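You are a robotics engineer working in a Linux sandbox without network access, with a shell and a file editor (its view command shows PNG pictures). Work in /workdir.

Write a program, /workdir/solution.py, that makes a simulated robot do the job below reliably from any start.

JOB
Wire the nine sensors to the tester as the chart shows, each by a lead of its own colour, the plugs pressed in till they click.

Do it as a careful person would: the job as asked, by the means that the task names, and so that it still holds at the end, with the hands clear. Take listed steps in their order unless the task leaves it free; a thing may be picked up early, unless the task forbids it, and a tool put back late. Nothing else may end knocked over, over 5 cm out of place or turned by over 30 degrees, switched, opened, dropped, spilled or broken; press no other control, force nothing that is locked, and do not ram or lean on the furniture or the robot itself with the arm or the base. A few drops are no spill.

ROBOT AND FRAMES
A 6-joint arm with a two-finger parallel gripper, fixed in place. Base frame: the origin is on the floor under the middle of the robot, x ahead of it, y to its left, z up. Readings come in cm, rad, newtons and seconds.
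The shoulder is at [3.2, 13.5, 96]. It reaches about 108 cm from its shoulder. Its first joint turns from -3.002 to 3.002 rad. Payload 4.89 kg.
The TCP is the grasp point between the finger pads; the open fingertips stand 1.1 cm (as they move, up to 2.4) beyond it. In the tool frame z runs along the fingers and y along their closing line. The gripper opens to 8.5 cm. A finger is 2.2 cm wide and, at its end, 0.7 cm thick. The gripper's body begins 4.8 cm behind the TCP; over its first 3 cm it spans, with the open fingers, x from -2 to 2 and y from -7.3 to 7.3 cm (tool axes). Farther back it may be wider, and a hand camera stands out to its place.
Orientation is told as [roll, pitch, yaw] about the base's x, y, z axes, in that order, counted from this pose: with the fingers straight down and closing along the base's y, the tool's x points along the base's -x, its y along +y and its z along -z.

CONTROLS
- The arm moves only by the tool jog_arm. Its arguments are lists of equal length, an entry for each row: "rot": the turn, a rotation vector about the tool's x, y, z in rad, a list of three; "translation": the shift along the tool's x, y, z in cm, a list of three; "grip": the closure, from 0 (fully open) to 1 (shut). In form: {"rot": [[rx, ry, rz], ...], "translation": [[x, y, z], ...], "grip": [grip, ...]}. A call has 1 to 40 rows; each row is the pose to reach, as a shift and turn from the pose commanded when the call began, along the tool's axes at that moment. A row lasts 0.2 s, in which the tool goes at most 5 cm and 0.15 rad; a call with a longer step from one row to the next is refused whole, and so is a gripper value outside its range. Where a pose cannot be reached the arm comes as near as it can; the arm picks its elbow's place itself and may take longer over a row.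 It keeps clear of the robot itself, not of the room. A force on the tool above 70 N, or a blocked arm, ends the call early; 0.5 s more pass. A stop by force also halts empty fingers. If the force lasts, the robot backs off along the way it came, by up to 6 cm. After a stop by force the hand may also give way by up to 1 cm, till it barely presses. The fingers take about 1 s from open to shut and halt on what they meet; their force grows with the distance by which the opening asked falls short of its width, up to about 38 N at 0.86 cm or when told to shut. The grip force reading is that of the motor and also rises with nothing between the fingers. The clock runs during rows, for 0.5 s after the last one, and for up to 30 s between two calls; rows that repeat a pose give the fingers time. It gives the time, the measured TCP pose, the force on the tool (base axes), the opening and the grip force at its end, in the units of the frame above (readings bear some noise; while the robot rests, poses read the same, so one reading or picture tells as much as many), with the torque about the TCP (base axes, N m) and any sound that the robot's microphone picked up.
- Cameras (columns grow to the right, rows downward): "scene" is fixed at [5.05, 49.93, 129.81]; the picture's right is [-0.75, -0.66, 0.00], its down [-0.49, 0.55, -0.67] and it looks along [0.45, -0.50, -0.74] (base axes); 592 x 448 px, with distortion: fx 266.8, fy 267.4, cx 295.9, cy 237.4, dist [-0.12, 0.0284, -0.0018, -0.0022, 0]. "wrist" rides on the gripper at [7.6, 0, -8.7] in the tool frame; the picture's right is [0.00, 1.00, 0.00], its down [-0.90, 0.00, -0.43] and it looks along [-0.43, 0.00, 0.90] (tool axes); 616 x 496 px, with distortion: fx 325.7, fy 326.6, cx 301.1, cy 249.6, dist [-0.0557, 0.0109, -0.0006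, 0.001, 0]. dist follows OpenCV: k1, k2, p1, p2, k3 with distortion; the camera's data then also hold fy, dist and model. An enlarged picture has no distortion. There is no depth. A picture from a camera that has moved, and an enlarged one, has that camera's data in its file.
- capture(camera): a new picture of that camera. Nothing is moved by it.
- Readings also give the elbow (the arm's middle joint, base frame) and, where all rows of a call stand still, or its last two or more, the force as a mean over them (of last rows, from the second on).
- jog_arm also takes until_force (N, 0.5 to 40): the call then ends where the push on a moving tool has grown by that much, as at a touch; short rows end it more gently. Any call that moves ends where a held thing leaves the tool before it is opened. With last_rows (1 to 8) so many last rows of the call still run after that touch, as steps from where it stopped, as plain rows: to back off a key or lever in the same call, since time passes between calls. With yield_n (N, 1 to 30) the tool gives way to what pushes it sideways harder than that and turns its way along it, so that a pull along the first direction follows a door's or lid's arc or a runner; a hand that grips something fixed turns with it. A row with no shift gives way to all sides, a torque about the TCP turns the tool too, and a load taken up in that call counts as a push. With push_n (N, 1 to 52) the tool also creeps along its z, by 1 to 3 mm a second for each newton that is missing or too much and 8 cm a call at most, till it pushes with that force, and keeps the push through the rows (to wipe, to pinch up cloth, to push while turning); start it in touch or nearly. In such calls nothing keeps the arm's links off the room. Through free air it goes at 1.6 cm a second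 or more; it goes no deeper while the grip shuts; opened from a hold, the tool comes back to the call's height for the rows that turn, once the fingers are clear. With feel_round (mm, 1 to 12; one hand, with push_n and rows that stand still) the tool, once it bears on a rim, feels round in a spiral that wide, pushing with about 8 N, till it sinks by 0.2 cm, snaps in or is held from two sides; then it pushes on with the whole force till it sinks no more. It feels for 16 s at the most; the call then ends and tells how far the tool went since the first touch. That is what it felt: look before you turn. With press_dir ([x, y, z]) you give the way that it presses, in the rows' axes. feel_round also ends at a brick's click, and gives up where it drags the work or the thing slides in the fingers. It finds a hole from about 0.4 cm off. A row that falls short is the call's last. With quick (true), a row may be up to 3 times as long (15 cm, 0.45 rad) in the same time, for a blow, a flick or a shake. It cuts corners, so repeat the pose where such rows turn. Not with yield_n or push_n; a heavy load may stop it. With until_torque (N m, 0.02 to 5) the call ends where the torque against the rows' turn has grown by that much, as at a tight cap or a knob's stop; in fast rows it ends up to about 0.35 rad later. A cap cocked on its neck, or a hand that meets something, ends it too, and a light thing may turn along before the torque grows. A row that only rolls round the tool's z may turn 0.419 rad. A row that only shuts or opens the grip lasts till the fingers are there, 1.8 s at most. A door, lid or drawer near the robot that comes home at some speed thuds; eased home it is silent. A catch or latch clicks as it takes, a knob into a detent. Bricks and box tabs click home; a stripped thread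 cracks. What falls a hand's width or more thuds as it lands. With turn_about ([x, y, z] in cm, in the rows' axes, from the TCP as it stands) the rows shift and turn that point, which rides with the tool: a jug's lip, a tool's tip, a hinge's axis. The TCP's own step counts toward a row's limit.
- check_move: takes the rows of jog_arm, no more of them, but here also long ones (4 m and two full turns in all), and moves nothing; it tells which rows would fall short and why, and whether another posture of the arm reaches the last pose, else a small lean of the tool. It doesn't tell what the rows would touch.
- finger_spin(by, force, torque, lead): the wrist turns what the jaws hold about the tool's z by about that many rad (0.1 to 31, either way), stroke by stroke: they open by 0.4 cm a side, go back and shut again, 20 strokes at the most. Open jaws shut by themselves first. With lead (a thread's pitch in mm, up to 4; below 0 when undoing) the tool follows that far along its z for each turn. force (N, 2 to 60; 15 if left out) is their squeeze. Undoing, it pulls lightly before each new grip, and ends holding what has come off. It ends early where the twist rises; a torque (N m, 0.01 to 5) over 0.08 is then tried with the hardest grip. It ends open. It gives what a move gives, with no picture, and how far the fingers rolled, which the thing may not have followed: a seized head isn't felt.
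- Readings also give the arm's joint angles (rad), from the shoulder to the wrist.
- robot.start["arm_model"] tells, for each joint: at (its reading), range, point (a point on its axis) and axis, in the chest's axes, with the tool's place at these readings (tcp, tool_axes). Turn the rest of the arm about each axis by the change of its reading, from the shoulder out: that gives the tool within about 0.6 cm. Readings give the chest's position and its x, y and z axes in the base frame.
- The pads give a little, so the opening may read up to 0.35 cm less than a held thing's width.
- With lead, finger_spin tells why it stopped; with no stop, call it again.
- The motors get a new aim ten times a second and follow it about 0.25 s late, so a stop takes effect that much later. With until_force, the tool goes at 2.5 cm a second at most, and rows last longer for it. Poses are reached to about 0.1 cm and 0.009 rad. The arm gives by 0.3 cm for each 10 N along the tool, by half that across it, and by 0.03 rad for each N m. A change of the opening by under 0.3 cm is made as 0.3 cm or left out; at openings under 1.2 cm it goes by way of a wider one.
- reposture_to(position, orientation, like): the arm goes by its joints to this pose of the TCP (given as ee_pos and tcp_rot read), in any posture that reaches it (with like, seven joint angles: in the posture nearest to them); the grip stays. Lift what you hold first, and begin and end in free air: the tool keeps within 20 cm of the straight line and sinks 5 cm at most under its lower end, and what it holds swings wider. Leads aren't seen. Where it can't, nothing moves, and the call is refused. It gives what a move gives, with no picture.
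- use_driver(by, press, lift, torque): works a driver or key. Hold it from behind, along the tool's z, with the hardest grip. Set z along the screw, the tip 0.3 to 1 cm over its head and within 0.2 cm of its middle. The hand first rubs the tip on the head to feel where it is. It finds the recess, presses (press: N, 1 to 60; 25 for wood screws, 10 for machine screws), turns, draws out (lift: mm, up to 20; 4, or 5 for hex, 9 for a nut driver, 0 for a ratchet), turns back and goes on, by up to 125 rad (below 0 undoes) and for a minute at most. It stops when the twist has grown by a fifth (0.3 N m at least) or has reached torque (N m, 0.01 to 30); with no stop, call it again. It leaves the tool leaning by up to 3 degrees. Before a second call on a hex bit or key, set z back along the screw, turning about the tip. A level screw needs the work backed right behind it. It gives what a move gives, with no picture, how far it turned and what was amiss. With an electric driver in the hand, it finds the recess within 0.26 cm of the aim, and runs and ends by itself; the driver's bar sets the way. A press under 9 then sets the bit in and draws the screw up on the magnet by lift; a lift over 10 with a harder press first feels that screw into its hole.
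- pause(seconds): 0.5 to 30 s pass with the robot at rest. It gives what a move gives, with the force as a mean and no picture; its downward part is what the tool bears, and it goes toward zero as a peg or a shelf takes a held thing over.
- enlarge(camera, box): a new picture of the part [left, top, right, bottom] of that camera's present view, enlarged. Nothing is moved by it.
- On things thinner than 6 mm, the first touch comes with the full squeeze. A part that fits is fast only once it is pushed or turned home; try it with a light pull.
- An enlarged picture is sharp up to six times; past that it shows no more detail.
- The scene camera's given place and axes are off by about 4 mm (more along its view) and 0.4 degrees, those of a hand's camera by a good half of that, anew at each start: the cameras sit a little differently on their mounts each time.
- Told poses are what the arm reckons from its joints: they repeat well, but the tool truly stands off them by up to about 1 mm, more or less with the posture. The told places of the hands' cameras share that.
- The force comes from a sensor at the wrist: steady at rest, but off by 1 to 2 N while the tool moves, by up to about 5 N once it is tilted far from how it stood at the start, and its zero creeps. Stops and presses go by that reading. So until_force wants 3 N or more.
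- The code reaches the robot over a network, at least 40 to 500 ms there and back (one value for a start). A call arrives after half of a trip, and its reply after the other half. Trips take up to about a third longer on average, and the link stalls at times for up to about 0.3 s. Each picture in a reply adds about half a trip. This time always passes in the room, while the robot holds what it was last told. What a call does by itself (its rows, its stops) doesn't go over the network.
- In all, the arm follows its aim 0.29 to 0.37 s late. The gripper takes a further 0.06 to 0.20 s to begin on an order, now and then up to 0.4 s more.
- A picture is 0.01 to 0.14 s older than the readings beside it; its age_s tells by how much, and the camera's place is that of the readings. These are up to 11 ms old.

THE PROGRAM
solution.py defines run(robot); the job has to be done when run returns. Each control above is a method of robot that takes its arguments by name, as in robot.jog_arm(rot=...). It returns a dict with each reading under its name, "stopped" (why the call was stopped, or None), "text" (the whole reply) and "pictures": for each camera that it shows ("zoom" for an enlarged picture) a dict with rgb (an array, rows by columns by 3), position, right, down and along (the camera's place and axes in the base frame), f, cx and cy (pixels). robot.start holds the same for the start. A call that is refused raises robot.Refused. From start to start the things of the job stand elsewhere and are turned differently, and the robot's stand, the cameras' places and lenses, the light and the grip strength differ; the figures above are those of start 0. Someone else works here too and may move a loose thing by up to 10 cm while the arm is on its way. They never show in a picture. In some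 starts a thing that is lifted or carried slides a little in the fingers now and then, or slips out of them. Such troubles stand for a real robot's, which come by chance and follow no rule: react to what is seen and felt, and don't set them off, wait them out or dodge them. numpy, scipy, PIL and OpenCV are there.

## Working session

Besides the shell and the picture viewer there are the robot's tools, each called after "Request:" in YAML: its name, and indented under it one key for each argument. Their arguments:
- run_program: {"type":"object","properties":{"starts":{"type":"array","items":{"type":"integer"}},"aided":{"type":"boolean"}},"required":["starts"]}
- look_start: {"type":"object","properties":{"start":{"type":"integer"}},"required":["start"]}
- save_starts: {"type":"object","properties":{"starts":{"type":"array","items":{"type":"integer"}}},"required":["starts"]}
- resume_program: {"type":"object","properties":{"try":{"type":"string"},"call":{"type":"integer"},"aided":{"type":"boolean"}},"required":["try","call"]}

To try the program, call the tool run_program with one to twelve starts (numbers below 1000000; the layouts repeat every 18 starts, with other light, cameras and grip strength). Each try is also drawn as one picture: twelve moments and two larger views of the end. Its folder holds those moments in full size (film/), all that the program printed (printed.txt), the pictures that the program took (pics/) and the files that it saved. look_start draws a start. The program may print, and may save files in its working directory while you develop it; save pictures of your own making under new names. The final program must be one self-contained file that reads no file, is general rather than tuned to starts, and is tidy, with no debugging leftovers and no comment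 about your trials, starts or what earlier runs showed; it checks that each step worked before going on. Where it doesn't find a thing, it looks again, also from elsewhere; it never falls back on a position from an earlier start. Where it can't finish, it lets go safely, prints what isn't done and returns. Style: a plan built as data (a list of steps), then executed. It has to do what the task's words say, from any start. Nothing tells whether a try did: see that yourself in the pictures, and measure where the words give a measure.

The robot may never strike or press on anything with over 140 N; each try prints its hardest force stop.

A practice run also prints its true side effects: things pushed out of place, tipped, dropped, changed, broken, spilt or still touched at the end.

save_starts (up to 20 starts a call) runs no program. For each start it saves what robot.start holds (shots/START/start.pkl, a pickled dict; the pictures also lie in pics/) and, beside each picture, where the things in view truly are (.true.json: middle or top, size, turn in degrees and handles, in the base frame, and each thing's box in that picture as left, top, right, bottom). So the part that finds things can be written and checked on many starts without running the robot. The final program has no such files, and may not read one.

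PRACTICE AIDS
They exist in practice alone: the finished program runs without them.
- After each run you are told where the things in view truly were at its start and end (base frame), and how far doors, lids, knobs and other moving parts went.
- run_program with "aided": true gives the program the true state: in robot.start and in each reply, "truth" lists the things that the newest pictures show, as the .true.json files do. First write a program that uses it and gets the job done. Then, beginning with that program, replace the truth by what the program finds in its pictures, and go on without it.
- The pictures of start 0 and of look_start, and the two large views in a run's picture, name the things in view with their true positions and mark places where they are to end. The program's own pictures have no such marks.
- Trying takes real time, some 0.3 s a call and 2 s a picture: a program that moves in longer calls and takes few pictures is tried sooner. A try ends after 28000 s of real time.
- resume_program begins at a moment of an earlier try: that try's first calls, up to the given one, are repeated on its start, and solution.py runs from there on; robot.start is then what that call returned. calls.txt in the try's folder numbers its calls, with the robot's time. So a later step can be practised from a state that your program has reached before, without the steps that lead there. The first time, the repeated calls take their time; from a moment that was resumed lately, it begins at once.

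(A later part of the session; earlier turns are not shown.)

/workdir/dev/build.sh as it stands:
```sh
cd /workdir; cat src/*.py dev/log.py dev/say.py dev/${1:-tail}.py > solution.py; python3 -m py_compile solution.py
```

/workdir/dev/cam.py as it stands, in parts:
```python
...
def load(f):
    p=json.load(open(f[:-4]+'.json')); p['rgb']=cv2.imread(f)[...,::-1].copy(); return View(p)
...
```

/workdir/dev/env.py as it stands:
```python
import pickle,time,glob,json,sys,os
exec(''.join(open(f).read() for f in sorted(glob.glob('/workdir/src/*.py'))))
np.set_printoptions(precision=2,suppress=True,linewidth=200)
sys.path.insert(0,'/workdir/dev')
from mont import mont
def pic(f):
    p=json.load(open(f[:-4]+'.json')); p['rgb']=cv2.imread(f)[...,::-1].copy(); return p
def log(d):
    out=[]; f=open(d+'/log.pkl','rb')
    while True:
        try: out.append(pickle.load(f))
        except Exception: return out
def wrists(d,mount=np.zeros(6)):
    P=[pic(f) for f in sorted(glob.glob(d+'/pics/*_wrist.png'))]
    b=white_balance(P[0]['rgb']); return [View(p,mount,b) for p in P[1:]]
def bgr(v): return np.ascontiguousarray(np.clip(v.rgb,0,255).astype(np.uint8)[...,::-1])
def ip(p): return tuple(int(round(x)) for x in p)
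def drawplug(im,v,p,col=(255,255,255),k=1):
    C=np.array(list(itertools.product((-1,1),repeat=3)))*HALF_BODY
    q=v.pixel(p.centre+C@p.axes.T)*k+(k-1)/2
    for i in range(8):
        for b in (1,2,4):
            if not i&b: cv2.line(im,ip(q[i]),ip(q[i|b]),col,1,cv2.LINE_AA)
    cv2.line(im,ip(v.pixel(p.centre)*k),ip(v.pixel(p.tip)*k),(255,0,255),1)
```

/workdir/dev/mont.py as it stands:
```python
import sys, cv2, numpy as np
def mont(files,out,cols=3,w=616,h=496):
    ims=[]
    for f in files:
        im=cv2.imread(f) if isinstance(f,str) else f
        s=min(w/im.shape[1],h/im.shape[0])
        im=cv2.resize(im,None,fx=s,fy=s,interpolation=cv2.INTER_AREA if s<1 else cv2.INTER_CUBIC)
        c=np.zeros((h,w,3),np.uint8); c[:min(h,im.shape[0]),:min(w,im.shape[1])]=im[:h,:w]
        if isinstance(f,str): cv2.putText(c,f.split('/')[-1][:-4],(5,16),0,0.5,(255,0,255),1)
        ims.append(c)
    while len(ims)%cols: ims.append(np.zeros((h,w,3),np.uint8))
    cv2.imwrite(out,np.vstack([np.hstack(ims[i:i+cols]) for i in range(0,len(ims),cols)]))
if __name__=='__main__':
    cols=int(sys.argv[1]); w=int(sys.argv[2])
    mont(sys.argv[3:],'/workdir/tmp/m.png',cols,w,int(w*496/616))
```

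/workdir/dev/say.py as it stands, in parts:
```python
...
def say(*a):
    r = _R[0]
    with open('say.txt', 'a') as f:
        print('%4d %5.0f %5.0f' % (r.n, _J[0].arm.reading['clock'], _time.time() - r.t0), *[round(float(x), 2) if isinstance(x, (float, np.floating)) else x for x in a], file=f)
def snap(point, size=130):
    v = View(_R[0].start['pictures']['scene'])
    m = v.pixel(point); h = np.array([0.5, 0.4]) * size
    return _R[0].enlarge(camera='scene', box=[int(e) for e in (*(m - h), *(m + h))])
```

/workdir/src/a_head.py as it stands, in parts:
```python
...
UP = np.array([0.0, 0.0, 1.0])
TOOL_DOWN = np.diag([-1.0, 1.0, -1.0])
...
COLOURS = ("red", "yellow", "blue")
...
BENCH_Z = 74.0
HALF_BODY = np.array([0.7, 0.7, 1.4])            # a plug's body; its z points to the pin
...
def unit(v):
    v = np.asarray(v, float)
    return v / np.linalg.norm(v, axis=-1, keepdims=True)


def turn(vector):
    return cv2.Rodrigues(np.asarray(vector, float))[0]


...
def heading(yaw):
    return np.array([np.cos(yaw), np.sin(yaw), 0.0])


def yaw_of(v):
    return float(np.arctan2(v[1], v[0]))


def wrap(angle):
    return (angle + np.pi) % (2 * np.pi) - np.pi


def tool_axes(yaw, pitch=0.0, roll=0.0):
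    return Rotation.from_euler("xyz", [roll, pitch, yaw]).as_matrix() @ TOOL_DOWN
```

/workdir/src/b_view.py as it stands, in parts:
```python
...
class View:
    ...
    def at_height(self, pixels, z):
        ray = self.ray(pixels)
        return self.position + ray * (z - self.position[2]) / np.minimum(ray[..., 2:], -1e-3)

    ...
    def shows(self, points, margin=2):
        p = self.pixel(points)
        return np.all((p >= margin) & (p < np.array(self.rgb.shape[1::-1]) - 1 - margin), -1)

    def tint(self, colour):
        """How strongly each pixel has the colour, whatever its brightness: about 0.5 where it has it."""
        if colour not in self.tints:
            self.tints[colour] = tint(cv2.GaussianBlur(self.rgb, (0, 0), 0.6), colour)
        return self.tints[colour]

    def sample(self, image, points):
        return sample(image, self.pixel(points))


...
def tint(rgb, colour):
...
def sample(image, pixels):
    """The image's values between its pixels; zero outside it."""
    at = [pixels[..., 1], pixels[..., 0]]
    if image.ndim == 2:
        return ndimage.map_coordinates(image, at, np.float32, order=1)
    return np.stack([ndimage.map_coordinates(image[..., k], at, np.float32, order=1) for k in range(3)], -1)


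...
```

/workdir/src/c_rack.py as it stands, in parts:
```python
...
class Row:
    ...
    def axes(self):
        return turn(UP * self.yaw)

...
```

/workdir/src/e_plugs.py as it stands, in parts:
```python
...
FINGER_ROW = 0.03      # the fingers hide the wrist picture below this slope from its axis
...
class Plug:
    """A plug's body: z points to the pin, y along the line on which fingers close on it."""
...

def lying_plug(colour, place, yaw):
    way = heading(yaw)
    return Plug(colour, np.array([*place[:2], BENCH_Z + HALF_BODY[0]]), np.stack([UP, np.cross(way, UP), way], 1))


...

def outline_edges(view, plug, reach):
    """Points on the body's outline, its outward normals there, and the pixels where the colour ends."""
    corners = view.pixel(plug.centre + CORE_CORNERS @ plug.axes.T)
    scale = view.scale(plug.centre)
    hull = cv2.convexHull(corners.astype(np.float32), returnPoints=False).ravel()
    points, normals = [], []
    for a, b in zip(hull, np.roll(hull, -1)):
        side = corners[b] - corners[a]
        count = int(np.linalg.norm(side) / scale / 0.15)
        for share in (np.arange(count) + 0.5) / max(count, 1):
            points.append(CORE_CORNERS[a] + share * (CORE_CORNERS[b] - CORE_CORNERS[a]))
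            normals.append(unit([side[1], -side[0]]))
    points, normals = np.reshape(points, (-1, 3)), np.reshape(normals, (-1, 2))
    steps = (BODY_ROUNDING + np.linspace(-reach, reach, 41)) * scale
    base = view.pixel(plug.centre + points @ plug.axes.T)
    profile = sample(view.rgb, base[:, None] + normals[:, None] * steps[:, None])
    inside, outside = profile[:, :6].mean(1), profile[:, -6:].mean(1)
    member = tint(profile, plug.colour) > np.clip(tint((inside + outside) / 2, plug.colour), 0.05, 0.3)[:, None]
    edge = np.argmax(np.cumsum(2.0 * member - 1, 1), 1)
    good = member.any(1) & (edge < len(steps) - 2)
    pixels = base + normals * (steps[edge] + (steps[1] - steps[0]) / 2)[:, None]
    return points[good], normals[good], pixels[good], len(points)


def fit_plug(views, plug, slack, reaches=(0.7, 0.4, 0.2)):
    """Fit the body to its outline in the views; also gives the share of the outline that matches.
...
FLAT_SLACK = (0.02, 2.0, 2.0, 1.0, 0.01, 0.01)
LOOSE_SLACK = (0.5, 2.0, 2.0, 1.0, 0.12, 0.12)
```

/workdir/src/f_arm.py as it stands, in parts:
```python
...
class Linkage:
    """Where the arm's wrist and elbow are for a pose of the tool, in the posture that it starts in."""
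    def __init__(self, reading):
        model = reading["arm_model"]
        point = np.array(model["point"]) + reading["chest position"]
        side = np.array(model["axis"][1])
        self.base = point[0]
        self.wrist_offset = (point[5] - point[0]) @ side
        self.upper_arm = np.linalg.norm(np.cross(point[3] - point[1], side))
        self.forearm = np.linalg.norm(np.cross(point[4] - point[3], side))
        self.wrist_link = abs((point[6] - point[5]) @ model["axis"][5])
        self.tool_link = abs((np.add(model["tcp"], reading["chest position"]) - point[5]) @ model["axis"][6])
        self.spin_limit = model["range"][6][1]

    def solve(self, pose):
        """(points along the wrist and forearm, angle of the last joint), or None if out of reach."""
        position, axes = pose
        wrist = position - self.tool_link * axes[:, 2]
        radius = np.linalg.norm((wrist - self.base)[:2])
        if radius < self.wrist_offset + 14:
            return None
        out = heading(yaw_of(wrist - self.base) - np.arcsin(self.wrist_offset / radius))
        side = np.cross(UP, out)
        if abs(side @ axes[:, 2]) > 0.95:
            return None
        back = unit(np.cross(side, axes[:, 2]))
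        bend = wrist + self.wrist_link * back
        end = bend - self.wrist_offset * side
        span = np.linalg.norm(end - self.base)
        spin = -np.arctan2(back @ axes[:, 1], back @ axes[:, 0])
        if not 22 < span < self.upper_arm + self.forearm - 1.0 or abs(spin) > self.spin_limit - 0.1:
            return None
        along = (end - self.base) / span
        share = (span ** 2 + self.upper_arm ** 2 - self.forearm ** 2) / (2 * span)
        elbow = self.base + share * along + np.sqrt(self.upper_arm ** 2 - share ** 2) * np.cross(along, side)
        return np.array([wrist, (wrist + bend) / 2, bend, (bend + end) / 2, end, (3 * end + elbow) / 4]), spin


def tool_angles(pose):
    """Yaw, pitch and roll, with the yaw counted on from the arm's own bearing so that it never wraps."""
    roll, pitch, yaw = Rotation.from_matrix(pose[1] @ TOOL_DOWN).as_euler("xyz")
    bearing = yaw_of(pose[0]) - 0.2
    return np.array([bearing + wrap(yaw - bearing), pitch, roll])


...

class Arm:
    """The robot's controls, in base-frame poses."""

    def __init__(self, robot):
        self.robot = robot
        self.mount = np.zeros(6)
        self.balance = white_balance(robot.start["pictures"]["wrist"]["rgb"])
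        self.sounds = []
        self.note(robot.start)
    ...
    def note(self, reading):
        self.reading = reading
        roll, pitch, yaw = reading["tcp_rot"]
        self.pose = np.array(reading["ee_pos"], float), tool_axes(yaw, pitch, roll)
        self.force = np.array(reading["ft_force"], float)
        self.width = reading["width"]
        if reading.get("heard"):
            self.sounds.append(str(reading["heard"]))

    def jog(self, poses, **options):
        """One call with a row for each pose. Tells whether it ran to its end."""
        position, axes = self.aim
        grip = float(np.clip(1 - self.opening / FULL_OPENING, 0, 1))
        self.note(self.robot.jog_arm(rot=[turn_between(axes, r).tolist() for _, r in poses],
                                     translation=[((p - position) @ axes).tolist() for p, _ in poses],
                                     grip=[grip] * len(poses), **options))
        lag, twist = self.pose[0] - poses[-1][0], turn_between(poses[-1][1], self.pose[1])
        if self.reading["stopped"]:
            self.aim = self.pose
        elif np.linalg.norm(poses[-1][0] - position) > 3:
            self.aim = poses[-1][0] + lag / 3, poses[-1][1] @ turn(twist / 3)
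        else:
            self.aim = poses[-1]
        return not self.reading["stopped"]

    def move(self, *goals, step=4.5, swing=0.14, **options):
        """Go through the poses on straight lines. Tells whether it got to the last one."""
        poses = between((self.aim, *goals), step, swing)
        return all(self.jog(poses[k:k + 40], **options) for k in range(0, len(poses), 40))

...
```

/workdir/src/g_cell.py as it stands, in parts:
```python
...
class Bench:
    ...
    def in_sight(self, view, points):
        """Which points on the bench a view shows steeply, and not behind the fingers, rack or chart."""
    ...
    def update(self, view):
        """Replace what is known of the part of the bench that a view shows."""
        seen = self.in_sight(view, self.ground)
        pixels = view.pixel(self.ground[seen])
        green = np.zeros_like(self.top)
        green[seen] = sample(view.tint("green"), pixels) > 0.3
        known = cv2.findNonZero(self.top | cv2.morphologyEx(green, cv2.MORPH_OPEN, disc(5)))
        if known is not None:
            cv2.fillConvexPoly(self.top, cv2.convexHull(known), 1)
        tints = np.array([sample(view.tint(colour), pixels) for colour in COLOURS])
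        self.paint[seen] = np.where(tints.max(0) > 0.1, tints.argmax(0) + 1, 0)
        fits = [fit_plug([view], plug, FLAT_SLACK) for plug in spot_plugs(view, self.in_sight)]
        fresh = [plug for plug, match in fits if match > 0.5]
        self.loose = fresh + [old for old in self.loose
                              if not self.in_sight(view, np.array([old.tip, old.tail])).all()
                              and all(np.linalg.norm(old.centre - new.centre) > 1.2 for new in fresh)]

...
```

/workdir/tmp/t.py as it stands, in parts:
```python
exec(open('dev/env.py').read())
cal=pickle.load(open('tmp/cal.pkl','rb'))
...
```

View /workdir/tmp/m.png

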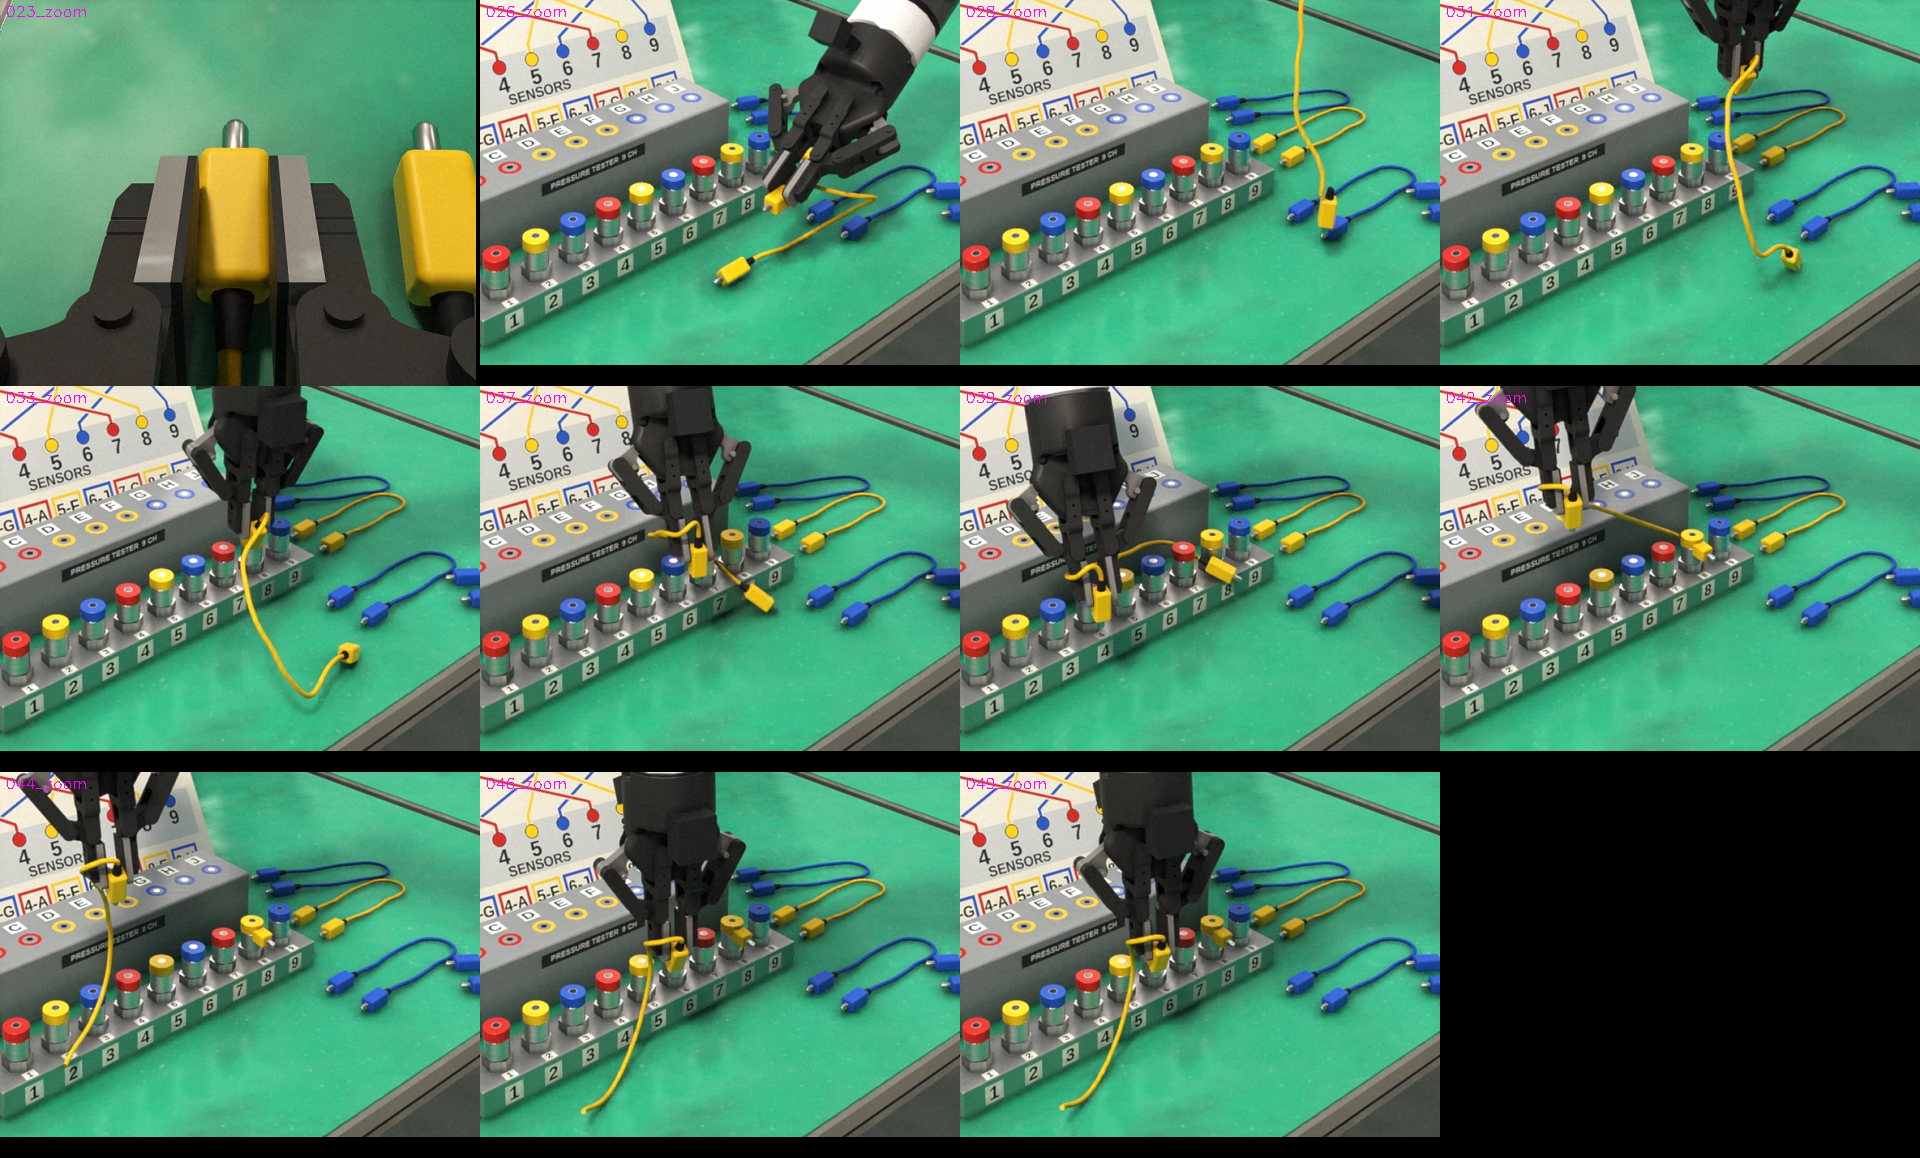

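```bash
cd /workdir && python3 - <<'E'
exec(open('dev/env.py').read())
for d,ns in (('runs/007_start4',(24,25)),('runs/007_start3',(25,26,39,40)),('runs/007_start0',(24,25))):
    for n,name,k,o,t in log(d):
        if n in ns: print(d,n,o['text'][:520].replace('\n',' | '),'\n')
print(log('runs/007_start4')[0][3]['arm_model']['range'])
for n,name,k,o,t in log('runs/008_start3'):
    if o.get('stopped') or o.get('heard'): print(n,o.get('stopped'),o.get('heard'),o.get('ft_force'))
E
python3 dev/mont.py 3 616 runs/007_start4/pics/{028,033}_zoom.png runs/007_start3/pics/047_zoom.png
```

```text
runs/007_start4 24 clock: 42.8 | ee_pos: [76.89, 16.84, 84.53] | tcp_rot: [0.002, -0.524, -2.62] | ft_force: [1.1, -0.8, 0.2] | moment: [0.07, -0.04, -0.04] | width: 1.39 | finger_force: 41.7 | joint angles: [0.115, 1.021, 0.0, 0.756, 1.29, 1.772, 2.786] | elbow: [41.9, 4.9, 118.22] | joints allow a turn about the tool's z of: [0.175, -5.76] | chest position: [-0.01, -0.03, 96.0] | chest axes: [[1.0, 0.0, -0.0001], [0.0, 1.0, 0.0], [0.0001, 0.0, 1.0]] | stopped in row 6: the force on the tool changed by as much as was asked; the commanded pose now lies on t 

runs/007_start4 25 clock: 60.1 | ee_pos: [77.22, 16.95, 84.12] | tcp_rot: [-0.021, -0.59, -2.581] | ft_force: [-1.7, -2.0, 7.5] | mean force: [1.15, -0.17, 8.07] | moment: [-0.19, 0.31, -0.01] | width: 1.39 | finger_force: 41.8 | joint angles: [0.122, 1.101, 0.0, 0.618, 1.166, 1.789, 2.772] | elbow: [43.51, 5.29, 115.21] | joints allow a turn about the tool's z of: [0.175, -5.76] | the tool went since the first touch: [0.32, 0.09, -0.36] | chest position: [-0.03, -0.04, 96.0] | chest axes: [[1.0, 0.0, 0.0003], [0.0, 1.0, 0.0001], [-0.0003, -0.0001, 1.0]] 

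runs/007_start3 25 clock: 51.0 | ee_pos: [66.81, -6.17, 84.63] | tcp_rot: [-0.002, -0.529, 2.358] | ft_force: [-0.1, 0.1, 0.6] | moment: [-0.04, -0.01, 0.02] | width: 1.4 | finger_force: 27.3 | joint angles: [-0.4, 0.675, 0.0, 1.398, 1.578, 1.381, -2.806] | elbow: [30.8, -9.7, 129.18] | joints allow a turn about the tool's z of: [5.76, -0.175] | chest position: [0.01, 0.0, 96.0] | chest axes: [[1.0, 0.0, 0.0], [0.0, 1.0, 0.0], [0.0, 0.0, 1.0]] | stopped in row 5: the force on the tool changed by as much as was asked; the commanded pose now lies on the row's 

runs/007_start3 26 clock: 56.4 | ee_pos: [66.8, -6.29, 83.63] | tcp_rot: [-0.002, -0.606, 2.363] | ft_force: [0.2, 0.1, 1.5] | mean force: [-0.98, 0.09, 11.03] | moment: [0.13, 0.04, -0.04] | width: 1.4 | finger_force: 27.5 | joint angles: [-0.408, 0.728, 0.0, 1.342, 1.497, 1.363, -2.833] | elbow: [32.2, -10.59, 127.7] | joints allow a turn about the tool's z of: [5.76, -0.175] | the tool went since the first touch: [-0.03, -0.1, -0.99] | chest position: [0.01, 0.0, 96.0] | chest axes: [[1.0, 0.0, 0.0], [0.0, 1.0, 0.0], [0.0, 0.0, 1.0]] | heard: snap | stopped in 

runs/007_start3 39 clock: 84.8 | ee_pos: [76.99, -18.71, 84.29] | tcp_rot: [0.002, -0.7, 2.095] | ft_force: [0.4, 0.3, -0.9] | moment: [-0.05, -0.04, 0.03] | width: 1.4 | finger_force: 28.1 | joint angles: [-0.546, 1.08, 0.0, 0.677, 1.121, 1.257, -2.744] | elbow: [38.4, -18.89, 116.01] | joints allow a turn about the tool's z of: [5.76, -0.175] | chest position: [0.01, 0.0, 96.0] | chest axes: [[1.0, 0.0, 0.0], [0.0, 1.0, 0.0], [0.0, 0.0, 1.0]] | stopped in row 6: the force on the tool changed by as much as was asked; the commanded pose now lies on the row' 

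runs/007_start3 40 clock: 87.2 | ee_pos: [76.98, -18.69, 83.82] | tcp_rot: [-0.002, -0.705, 2.094] | ft_force: [-2.4, -0.5, 24.8] | moment: [0.17, 0.17, 0.06] | width: 1.4 | finger_force: 27.1 | joint angles: [-0.546, 1.089, 0.0, 0.674, 1.122, 1.255, -2.747] | elbow: [38.5, -19.01, 115.71] | joints allow a turn about the tool's z of: [5.76, -0.175] | chest position: [-0.04, -0.01, 95.98] | chest axes: [[1.0, 0.0, 0.0007], [0.0, 1.0, -0.0001], [-0.0007, 0.0001, 1.0]] | heard: snap 

runs/007_start0 24 clock: 42.8 | ee_pos: [76.94, 6.86, 84.66] | tcp_rot: [0.005, -0.522, -2.618] | ft_force: [0.3, 0.4, 0.3] | moment: [-0.04, 0.07, -0.01] | width: 1.4 | finger_force: 38.0 | joint angles: [-0.005, 0.951, 0.0, 0.895, 1.386, 1.829, 2.672] | elbow: [40.6, 0.49, 120.71] | joints allow a turn about the tool's z of: [0.349, -5.585] | chest position: [-0.01, 0.01, 96.01] | chest axes: [[1.0, 0.0, 0.0], [0.0, 1.0, 0.0], [0.0, 0.0, 1.0]] | stopped in row 6: the force on the tool changed by as much as was asked; the commanded pose now lies on the ro 

runs/007_start0 25 clock: 45.2 | ee_pos: [76.91, 6.86, 83.91] | tcp_rot: [0.005, -0.532, -2.618] | ft_force: [-4.1, -0.4, 23.2] | moment: [-0.15, 0.57, -0.06] | width: 1.4 | finger_force: 38.0 | joint angles: [-0.003, 0.967, 0.0, 0.887, 1.384, 1.833, 2.677] | elbow: [41.0, 0.6, 120.19] | joints allow a turn about the tool's z of: [0.349, -5.585] | chest position: [-0.07, -0.03, 95.99] | chest axes: [[1.0, 0.0, 0.0007], [0.0, 1.0, 0.0001], [-0.0007, -0.0001, 1.0]] | heard: snap 

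[[-2.96706, 2.96706], [-1.65806, 1.95477], [0.0, 0.0], [0.03491, 2.86234], [-1.15192, 4.76475], [-2.96706, 2.96706], [-3.05433, 3.05433]]
33 stopped in row 7: the force on the tool passed its limit at 72 N (the readings are from after the stop); the commanded pose is now the measured one None [8.9, -35.0, -24.0]
35 stopped in row 4: the force on the tool passed its limit at 87 N (the readings are from after the stop); the commanded pose is now the measured one rip [-1.3, -0.4, 0.4]
```

View /workdir/tmp/m.png

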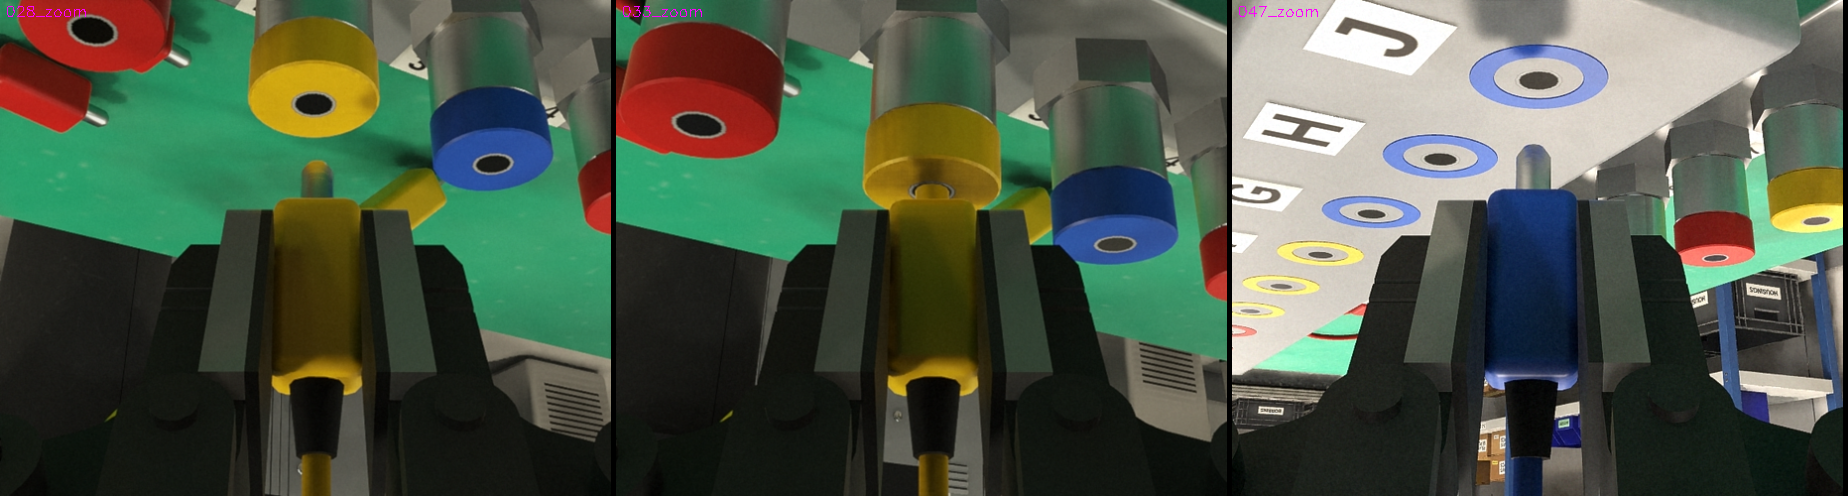

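```bash
cd /workdir && python3 - <<'E'
exec(open('dev/env.py').read())
L=log('runs/008_start3')
print(L[20][3]['truth'][:3] if L[20][3].get('truth') else None)
for n,name,k,o,t in L:
    if 19<n<32:
        tr=[x for x in (o.get('truth') or []) if 'yellow plug' in str(x.get('name', x.get('what','')))]
        print(n,name,o.get('ee_pos'),o.get('tcp_rot'),[ (x.get('centre') or x.get('middle'),x.get('tilt')) for x in tr])
E
```

```text
[{'name': 'red lead', 'centre': [61.9, 35.1, 74.3], 'corners': [[64.0, 28.1, 74.7], [63.7, 40.6, 74.2], [60.4, 40.5, 74.2], [60.0, 28.0, 74.7]], 'top_z': 74.7}, {'name': 'red plug', 'centre': [60.1, 25.9, 74.7], 'size': [1.4, 1.4, 4.8], 'yaw': -90.0, 'tilt': 90, 'foot_top_z': [74.0, 75.4]}, {'name': 'red plug', 'centre': [64.1, 26.0, 74.7], 'size': [1.4, 1.4, 4.8], 'yaw': -54.0, 'tilt': 90, 'foot_top_z': [74.0, 75.4]}]
20 jog_arm [52.12, -6.67, 86.34] [-0.007, 1.047, -1.452] [([50.2, 22.8, 74.7], 90), ([54.0, 21.7, 74.7], 90), ([51.9, -4.9, 84.7], 90), ([56.4, -4.3, 75.1], 83)]
21 enlarge None None [([50.2, 22.8, 74.7], 90), ([54.0, 21.7, 74.7], 90), ([51.9, -4.9, 84.6], 90), ([56.4, -4.3, 75.1], 83)]
22 jog_arm [58.06, -17.16, 107.37] [0.004, 0.003, 2.887] [([50.2, 22.8, 74.7], 90), ([54.0, 21.7, 74.7], 90), ([57.5, -17.0, 105.0], 30), ([51.4, -16.4, 81.2], 7)]
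23 enlarge None None [([50.2, 22.8, 74.7], 90), ([54.0, 21.7, 74.7], 90), ([57.5, -17.0, 105.0], 30), ([50.6, -11.3, 81.1], 5)]
24 jog_arm [58.09, -11.07, 94.33] [-0.005, 0.004, 2.888] [([50.2, 22.8, 74.7], 90), ([54.0, 21.7, 74.7], 90), ([57.5, -10.9, 92.0], 30), ([51.5, -12.0, 75.9], 41)]
25 enlarge None None [([50.2, 22.8, 74.7], 90), ([54.0, 21.7, 74.7], 90), ([57.5, -10.9, 92.0], 30), ([51.5, -12.0, 75.9], 41)]
26 jog_arm [58.09, -5.11, 89.38] [-0.002, 0.002, 2.888] [([50.2, 22.8, 74.7], 90), ([54.0, 21.7, 74.7], 90), ([57.5, -5.0, 87.0], 30), ([51.2, -11.4, 75.3], 64)]
27 enlarge None None [([50.2, 22.8, 74.7], 90), ([54.0, 21.7, 74.7], 90), ([57.5, -5.0, 87.0], 30), ([51.2, -11.4, 75.3], 64)]
28 jog_arm [58.99, -1.86, 88.03] [0.002, -0.437, 2.068] [([50.2, 22.8, 74.7], 90), ([54.0, 21.7, 74.7], 90), ([58.3, -0.5, 86.1], 5), ([61.2, -12.7, 75.5], 56)]
29 jog_arm [59.14, -1.33, 87.85] [0.005, -0.494, 2.754] [([50.2, 22.8, 74.7], 90), ([54.0, 21.7, 74.7], 90), ([57.6, -0.7, 86.1], 2), ([61.2, -12.7, 75.5], 56)]
30 enlarge None None [([50.2, 22.8, 74.7], 90), ([54.0, 21.7, 74.7], 90), ([57.6, -0.7, 86.1], 2), ([61.2, -12.7, 75.5], 56)]
31 jog_arm [59.84, 6.64, 86.38] [0.005, -0.499, 2.8] [([50.2, 22.8, 74.7], 90), ([54.0, 21.7, 74.7], 90), ([58.3, 7.2, 84.6], 2), ([63.3, -12.2, 77.9], 69)]
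```

```bash
cd /workdir && python3 - <<'E'
exec(open('dev/env.py').read())
L=log('runs/008_start3')
for n,name,k,o,t in L[-9:]:
    if name=='jog_arm': print(n,len(k['rot']),np.array(k['rot'][-1]),np.array(k['translation'][-1]),o['text'].split('chest axes')[0][:150].replace('\n',' | '),o['stopped'])
print(L[-1][3]['text'])
for n,name,k,o,t in log('runs/007_start4'):
    if n==24: print(o['stopped'])
E
```

```text
33 9 [-0.01  0.51 -0.03] [-14.19  -7.56 -18.03] clock: 60.6 | ee_pos: [59.82, 7.48, 95.34] | tcp_rot: [0.064, -0.234, 2.749] | ft_force: [8.9, -35.0, -24.0] | moment: [-0.36, 0.14, -0.53] | width: 1.4 | finger_ stopped in row 7: the force on the tool passed its limit at 72 N (the readings are from after the stop); the commanded pose is now the measured one
35 11 [ 0.05  0.24 -0.13] [-1.82 -0.76  1.41] clock: 62.7 | ee_pos: [58.87, 10.9, 98.71] | tcp_rot: [0.042, -0.124, 2.815] | ft_force: [-1.3, -0.4, 0.4] | moment: [-0.03, -0.19, 0.0] | width: 1.4 | finger_for stopped in row 4: the force on the tool passed its limit at 87 N (the readings are from after the stop); the commanded pose is now the measured one
37 7 [ 0.04  0.13 -0.07] [3.   7.42 9.38] clock: 65.6 | ee_pos: [57.93, 1.88, 88.57] | tcp_rot: [0.03, -0.032, 2.847] | ft_force: [-0.3, 0.7, 0.0] | moment: [-0.11, -0.05, 0.02] | width: 1.4 | finger_forc None
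39 6 [ 0.01 -0.51 -0.02] [2.17 3.45 5.25] clock: 67.2 | ee_pos: [58.13, 1.56, 88.39] | tcp_rot: [0.031, -0.093, 2.84] | ft_force: [-0.1, 0.4, -0.3] | moment: [-0.06, -0.03, 0.01] | width: 1.4 | finger_for None
41 40 [-0.29 -0.12 -0.65] [2.75 7.6  0.46] clock: 76.7 | ee_pos: [58.42, -6.56, 87.95] | tcp_rot: [0.206, -0.291, -2.805] | ft_force: [-0.6, 0.0, -0.5] | moment: [-0.03, -0.07, 0.04] | width: 1.4 | finger_ None
clock: 76.7
ee_pos: [58.42, -6.56, 87.95]
tcp_rot: [0.206, -0.291, -2.805]
ft_force: [-0.6, 0.0, -0.5]
moment: [-0.03, -0.07, 0.04]
width: 1.4
finger_force: 27.6
joint angles: [-0.23, 0.351, 0.0, 1.874, 2.091, 1.901, 2.567]
elbow: [20.41, -2.69, 135.9]
joints allow a turn about the tool's z of: [0.349, -5.585]
chest position: [-0.0, -0.0, 96.01]
chest axes: [[1.0, 0.0, 0.0], [0.0, 1.0, 0.0], [0.0, 0.0, 1.0]]
stops so far: 2, the hardest at 87 N
stopped in row 6: the force on the tool changed by as much as was asked; the commanded pose now lies on the row's line, as far along as the tool got
```

```bash
cd /workdir
python3 - <<'E'
import re
p='/workdir/src/e_plugs.py'; s=open(p).read()
a=s.index('def lying_plug'); b=s.index('def outline_edges')
s=s[:a]+'''def level_plug(colour, centre, way):
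    """A plug with its y level."""
    side = unit(np.cross(way, UP + [1e-6, 0, 0]))
    return Plug(colour, np.asarray(centre, float), np.stack([np.cross(side, way), side, way], 1))


def above_fingers(view, points, margin=25):
    c = (points - view.position) @ view.axes
    return view.shows(points, margin) & (c[..., 1] < FINGER_ROW * c[..., 2])


def directions(dips):
    return np.array([np.cos(dip) * heading(yaw) - np.sin(dip) * UP for dip in dips
                     for yaw in np.linspace(-np.pi, np.pi, max(4, int(48 * np.cos(dip))), endpoint=False)])


def thick_places(views, colour, heights):
    """Points at these heights where every view shows something of the colour as thick as a plug."""
    places = None
    for view in views:
        depth = cv2.distanceTransform((view.tint(colour) > 0.2).astype(np.uint8), cv2.DIST_L2, 5)
        if places is None:
            pixels = np.argwhere(depth > 2.5)[:, ::-1]
            places = np.vstack([view.at_height(pixels, height) for height in heights])
        away = (places - view.position) @ view.axes[:, 2]
        places = places[view.sample(depth, places) * away / view.focal[0] > 0.5]
    grain = np.array([0.2, 0.2, 0.01])
    return np.unique(np.round(places / grain), axis=0) * grain


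def likeness(view, colour, places, ways):
    """How much a view looks like a plug at each place, pointing each way: a body, a black boot, a bare pin."""
    light, green = view.rgb.max(2), view.tint("green") > 0.25
    dark = np.clip(1.4 - 2.2 * light / (np.median(light[green]) if green.any() else 150), 0, 1)
    member = np.clip(view.tint(colour) / 0.2 - 0.5, 0, 1)
    sides = unit(np.cross(ways, (places - view.position)[:, None]))

    def probe(image, along, across):
        return view.sample(image, np.array([places[:, None] + a * ways + b * sides for a in along for b in across]))

    body = probe(member, (-1.2, -0.6, 0, 0.6, 1.2), (-0.5, 0.5)).mean(0)
    boot = probe(dark * (1 - member), (-1.8, -2.0, -2.2), (0,))
    cord = probe(member, (-2.8,), (-0.1, 0.1)).max(0)
    pin = probe(np.maximum(member, dark), (1.9, 2.3, 2.8), (-0.4, 0, 0.4)).mean(0)
    flanks = probe(np.maximum(member, dark), (-2.1,), (-0.75, 0.75)).mean(0)
    beside = probe(member, (-0.8, 0.8), (-1.1, 1.1)).mean(0)
    score = 2 * body + (boot.max(0) + boot.mean(0)) / 2 + 0.4 * cord - 0.6 * pin - 0.4 * flanks - 0.4 * beside
    return score * (body > 0.75) * (boot.max(0) > 0.3)


def spot_plugs(views, colour, places, ways):
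    """The plugs at any of the places."""
    if not len(places):
        return []
    score = np.vstack([np.mean([likeness(view, colour, some, ways) for view in views], 0)
                       for some in np.array_split(places, 1 + len(places) * len(ways) // 50000)])
    found = []
    while score.max() > 2.0:
        at, way = np.unravel_index(score.argmax(), score.shape)
        found.append(level_plug(colour, places[at], ways[way]))
        score[np.all(np.abs((places - places[at]) @ found[-1].axes) < [2.0, 1.2, 2.2], 1)] = 0
    return found


'''+s[b:]
s=s.replace('''LOOSE_SLACK = (0.5, 2.0, 2.0, 1.0, 0.12, 0.12)
''','''LOOSE_SLACK = (2.0, 2.0, 2.0, 1.0, 1.0, 0.5)


def lying_plugs(view, in_sight):
    """The plugs that lie flat on the bench. in_sight tells which places count."""
    found = []
    green = (view.tint("green") > 0.25).astype(np.float32)
    for colour in COLOURS:
        places = thick_places([view], colour, [BENCH_Z + HALF_BODY[0]])
        on_bench = view.sample(green, places[:, None] + 2.5 * directions([0])).mean(1) > 0.2
        for plug in spot_plugs([view], colour, places[on_bench & in_sight(view, places)], directions([0])):
            plug, match = fit_plug([view], plug, FLAT_SLACK)
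            found += [plug] * bool(match > 0.5)
    return found


def plugs_in_space(views, colour, heights, dips, allowed):
    """The plugs of a colour that all the views show, however they lie, best match first."""
    places = thick_places(views, colour, heights)
    fits = []
    for plug in spot_plugs(views, colour, places[allowed(places)], directions(dips)):
        rolled = [Plug(colour, plug.centre, plug.axes @ turn(roll * UP)) for roll in (0, 0.5, -0.5)]
        fits.append(max((fit_plug(views, start, LOOSE_SLACK) for start in rolled), key=lambda fit: fit[1]))
    say("  fits", [(plug.centre, round(match, 2)) for plug, match in fits])
    return [plug for plug, match in sorted(fits, key=lambda fit: -fit[1]) if match > 0.6]
''')
open(p,'w').write(s)

p='/workdir/src/g_cell.py'; s=open(p).read()
s=s.replace('''        fits = [fit_plug([view], plug, FLAT_SLACK) for plug in spot_plugs(view, self.in_sight)]
        fresh = [plug for plug, match in fits if match > 0.5]
''','''        fresh = lying_plugs(view, self.in_sight)
''')
open(p,'w').write(s)

p='/workdir/src/f_arm.py'; s=open(p).read()
a=s.index('def tool_angles'); b=s.index('class Arm')
s=s[:a]+'''def bearing(position):
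    """The tool's yaw at which the last joint stands in the middle of its range."""
    return yaw_of(position) - np.arcsin(min(1.0, 13.0 / np.linalg.norm(position[:2])))


def tool_angles(pose):
    """Yaw, pitch and roll, with the yaw counted on from the arm's own bearing so that it never wraps."""
    roll, pitch, yaw = Rotation.from_matrix(pose[1] @ TOOL_DOWN).as_euler("xyz")
    middle = bearing(pose[0] - 25 * pose[1][:, 2])
    return np.array([middle + wrap(yaw - middle), pitch, roll])


def between(poses, step=4.5, swing=0.13, eased=False):
    """Rows from just after the first pose through the others, at most step and swing apart.

    Eased rows change their speed slowly, so that a hanging lead does not swing."""
    states = [np.concatenate([pose[0], tool_angles(pose)]) for pose in poses]
    rows = states[:1]
    for start, goal in zip(states, states[1:]):
        count = max(np.linalg.norm((goal - start)[:3]) / step, np.linalg.norm((goal - start)[3:]) / swing, 1)
        rows += list(np.linspace(start, goal, int(np.ceil(count)) + 1)[1:])
    for span in (4, 5) if eased else ():
        padded = np.pad(rows, ((span - 1, span - 1), (0, 0)), "edge")
        rows = np.lib.stride_tricks.sliding_window_view(padded, span, axis=0).mean(-1)
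    return [(row[:3], tool_axes(*row[3:])) for row in rows[1:]]


'''+s[b:]
s=s.replace('''            self.aim = poses[-1][0] + lag / 3, poses[-1][1] @ turn(twist / 3)''','''            self.aim = poses[-1][0] + np.clip(lag / 3, -0.2, 0.2), poses[-1][1] @ turn(np.clip(twist / 3, -0.008, 0.008))''')
s=s.replace('''    def move(self, *goals, step=4.5, swing=0.14, **options):''','''    def move(self, *goals, step=4.5, swing=0.13, eased=False, **options):''')
s=s.replace("between((self.aim, *goals), step, swing)","between((self.aim, *goals), step, swing, eased)")
s=s.replace("abs(spin) > self.spin_limit - 0.1","abs(spin) > self.spin_limit - 0.12")
open(p,'w').write(s)
E
python3 - <<'E'
exec(open('/workdir/dev/env.py').read())
import pickle
for k in (0,5,9):
    st=pickle.load(open(f'/workdir/shots/{k}/start.pkl','rb')); L=Linkage(st); print(vars(L))
for pos in ([45,0,100],[60,-30,100],[70,30,90]):
    pos=np.array(pos,float)
    for pitch in (-0.5,0,1.0):
        ok=[(round(np.degrees(tool_angles((pos,tool_axes(y,pitch)))[0])),round(L.solve((pos,tool_axes(y,pitch)))[1],2)) for y in np.radians(np.arange(-180,180,2)) if L.solve((pos,tool_axes(y,pitch)))]
        ok.sort(); print(pos,pitch,np.degrees(bearing(pos)).round(),ok[:2],ok[-2:])
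E
```

```text
{'base': array([ 5.99,  0.01, 96.01]), 'wrist_offset': np.float64(13.395755), 'upper_arm': np.float64(42.49528976555173), 'forearm': np.float64(39.19291977206643), 'wrist_link': np.float64(10.001179), 'tool_link': np.float64(24.21053000000001), 'spin_limit': 3.05433}
{'base': array([ 6.01, -0.01, 95.99]), 'wrist_offset': np.float64(13.398031999999999), 'upper_arm': np.float64(42.503621678594044), 'forearm': np.float64(39.19792798052474), 'wrist_link': np.float64(9.99760099999999), 'tool_link': np.float64(24.206584000000003), 'spin_limit': 3.05433}
{'base': array([ 5.99,  0.  , 96.02]), 'wrist_offset': np.float64(13.402423), 'upper_arm': np.float64(42.495636666105746), 'forearm': np.float64(39.19760877838522), 'wrist_link': np.float64(9.997909000000002), 'tool_link': np.float64(24.201970999999993), 'spin_limit': 3.05433}
[ 45.   0. 100.] -0.5 -17.0 [(-182, np.float64(2.93)), (-180, np.float64(2.91))] [(140, np.float64(-2.91)), (142, np.float64(-2.93))]
[ 45.   0. 100.] 0 -17.0 [(-188, np.float64(2.93)), (-186, np.float64(2.9))] [(146, np.float64(-2.9)), (148, np.float64(-2.93))]
[ 45.   0. 100.] 1.0 -17.0 [(-138, np.float64(1.23)), (-136, np.float64(1.18))] [(128, np.float64(-2.44)), (130, np.float64(-2.49))]
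[ 60. -30. 100.] -0.5 -38.0 [(-204, np.float64(2.91)), (-202, np.float64(2.89))] [(120, np.float64(-2.9)), (122, np.float64(-2.93))]
[ 60. -30. 100.] 0 -38.0 [(-208, np.float64(2.9)), (-206, np.float64(2.87))] [(124, np.float64(-2.89)), (126, np.float64(-2.92))]
[ 60. -30. 100.] 1.0 -38.0 [(-206, np.float64(2.91)), (-204, np.float64(2.88))] [(122, np.float64(-2.9)), (124, np.float64(-2.93))]
[70. 30. 90.] -0.5 13.0 [(-150, np.float64(2.93)), (-148, np.float64(2.91))] [(176, np.float64(-2.9)), (178, np.float64(-2.93))]
[70. 30. 90.] 0 13.0 [(-152, np.float64(2.9)), (-150, np.float64(2.87))] [(180, np.float64(-2.89)), (182, np.float64(-2.93))]
[70. 30. 90.] 1.0 13.0 [(-150, np.float64(2.92)), (-148, np.float64(2.89))] [(176, np.float64(-2.89)), (178, np.float64(-2.92))]
```

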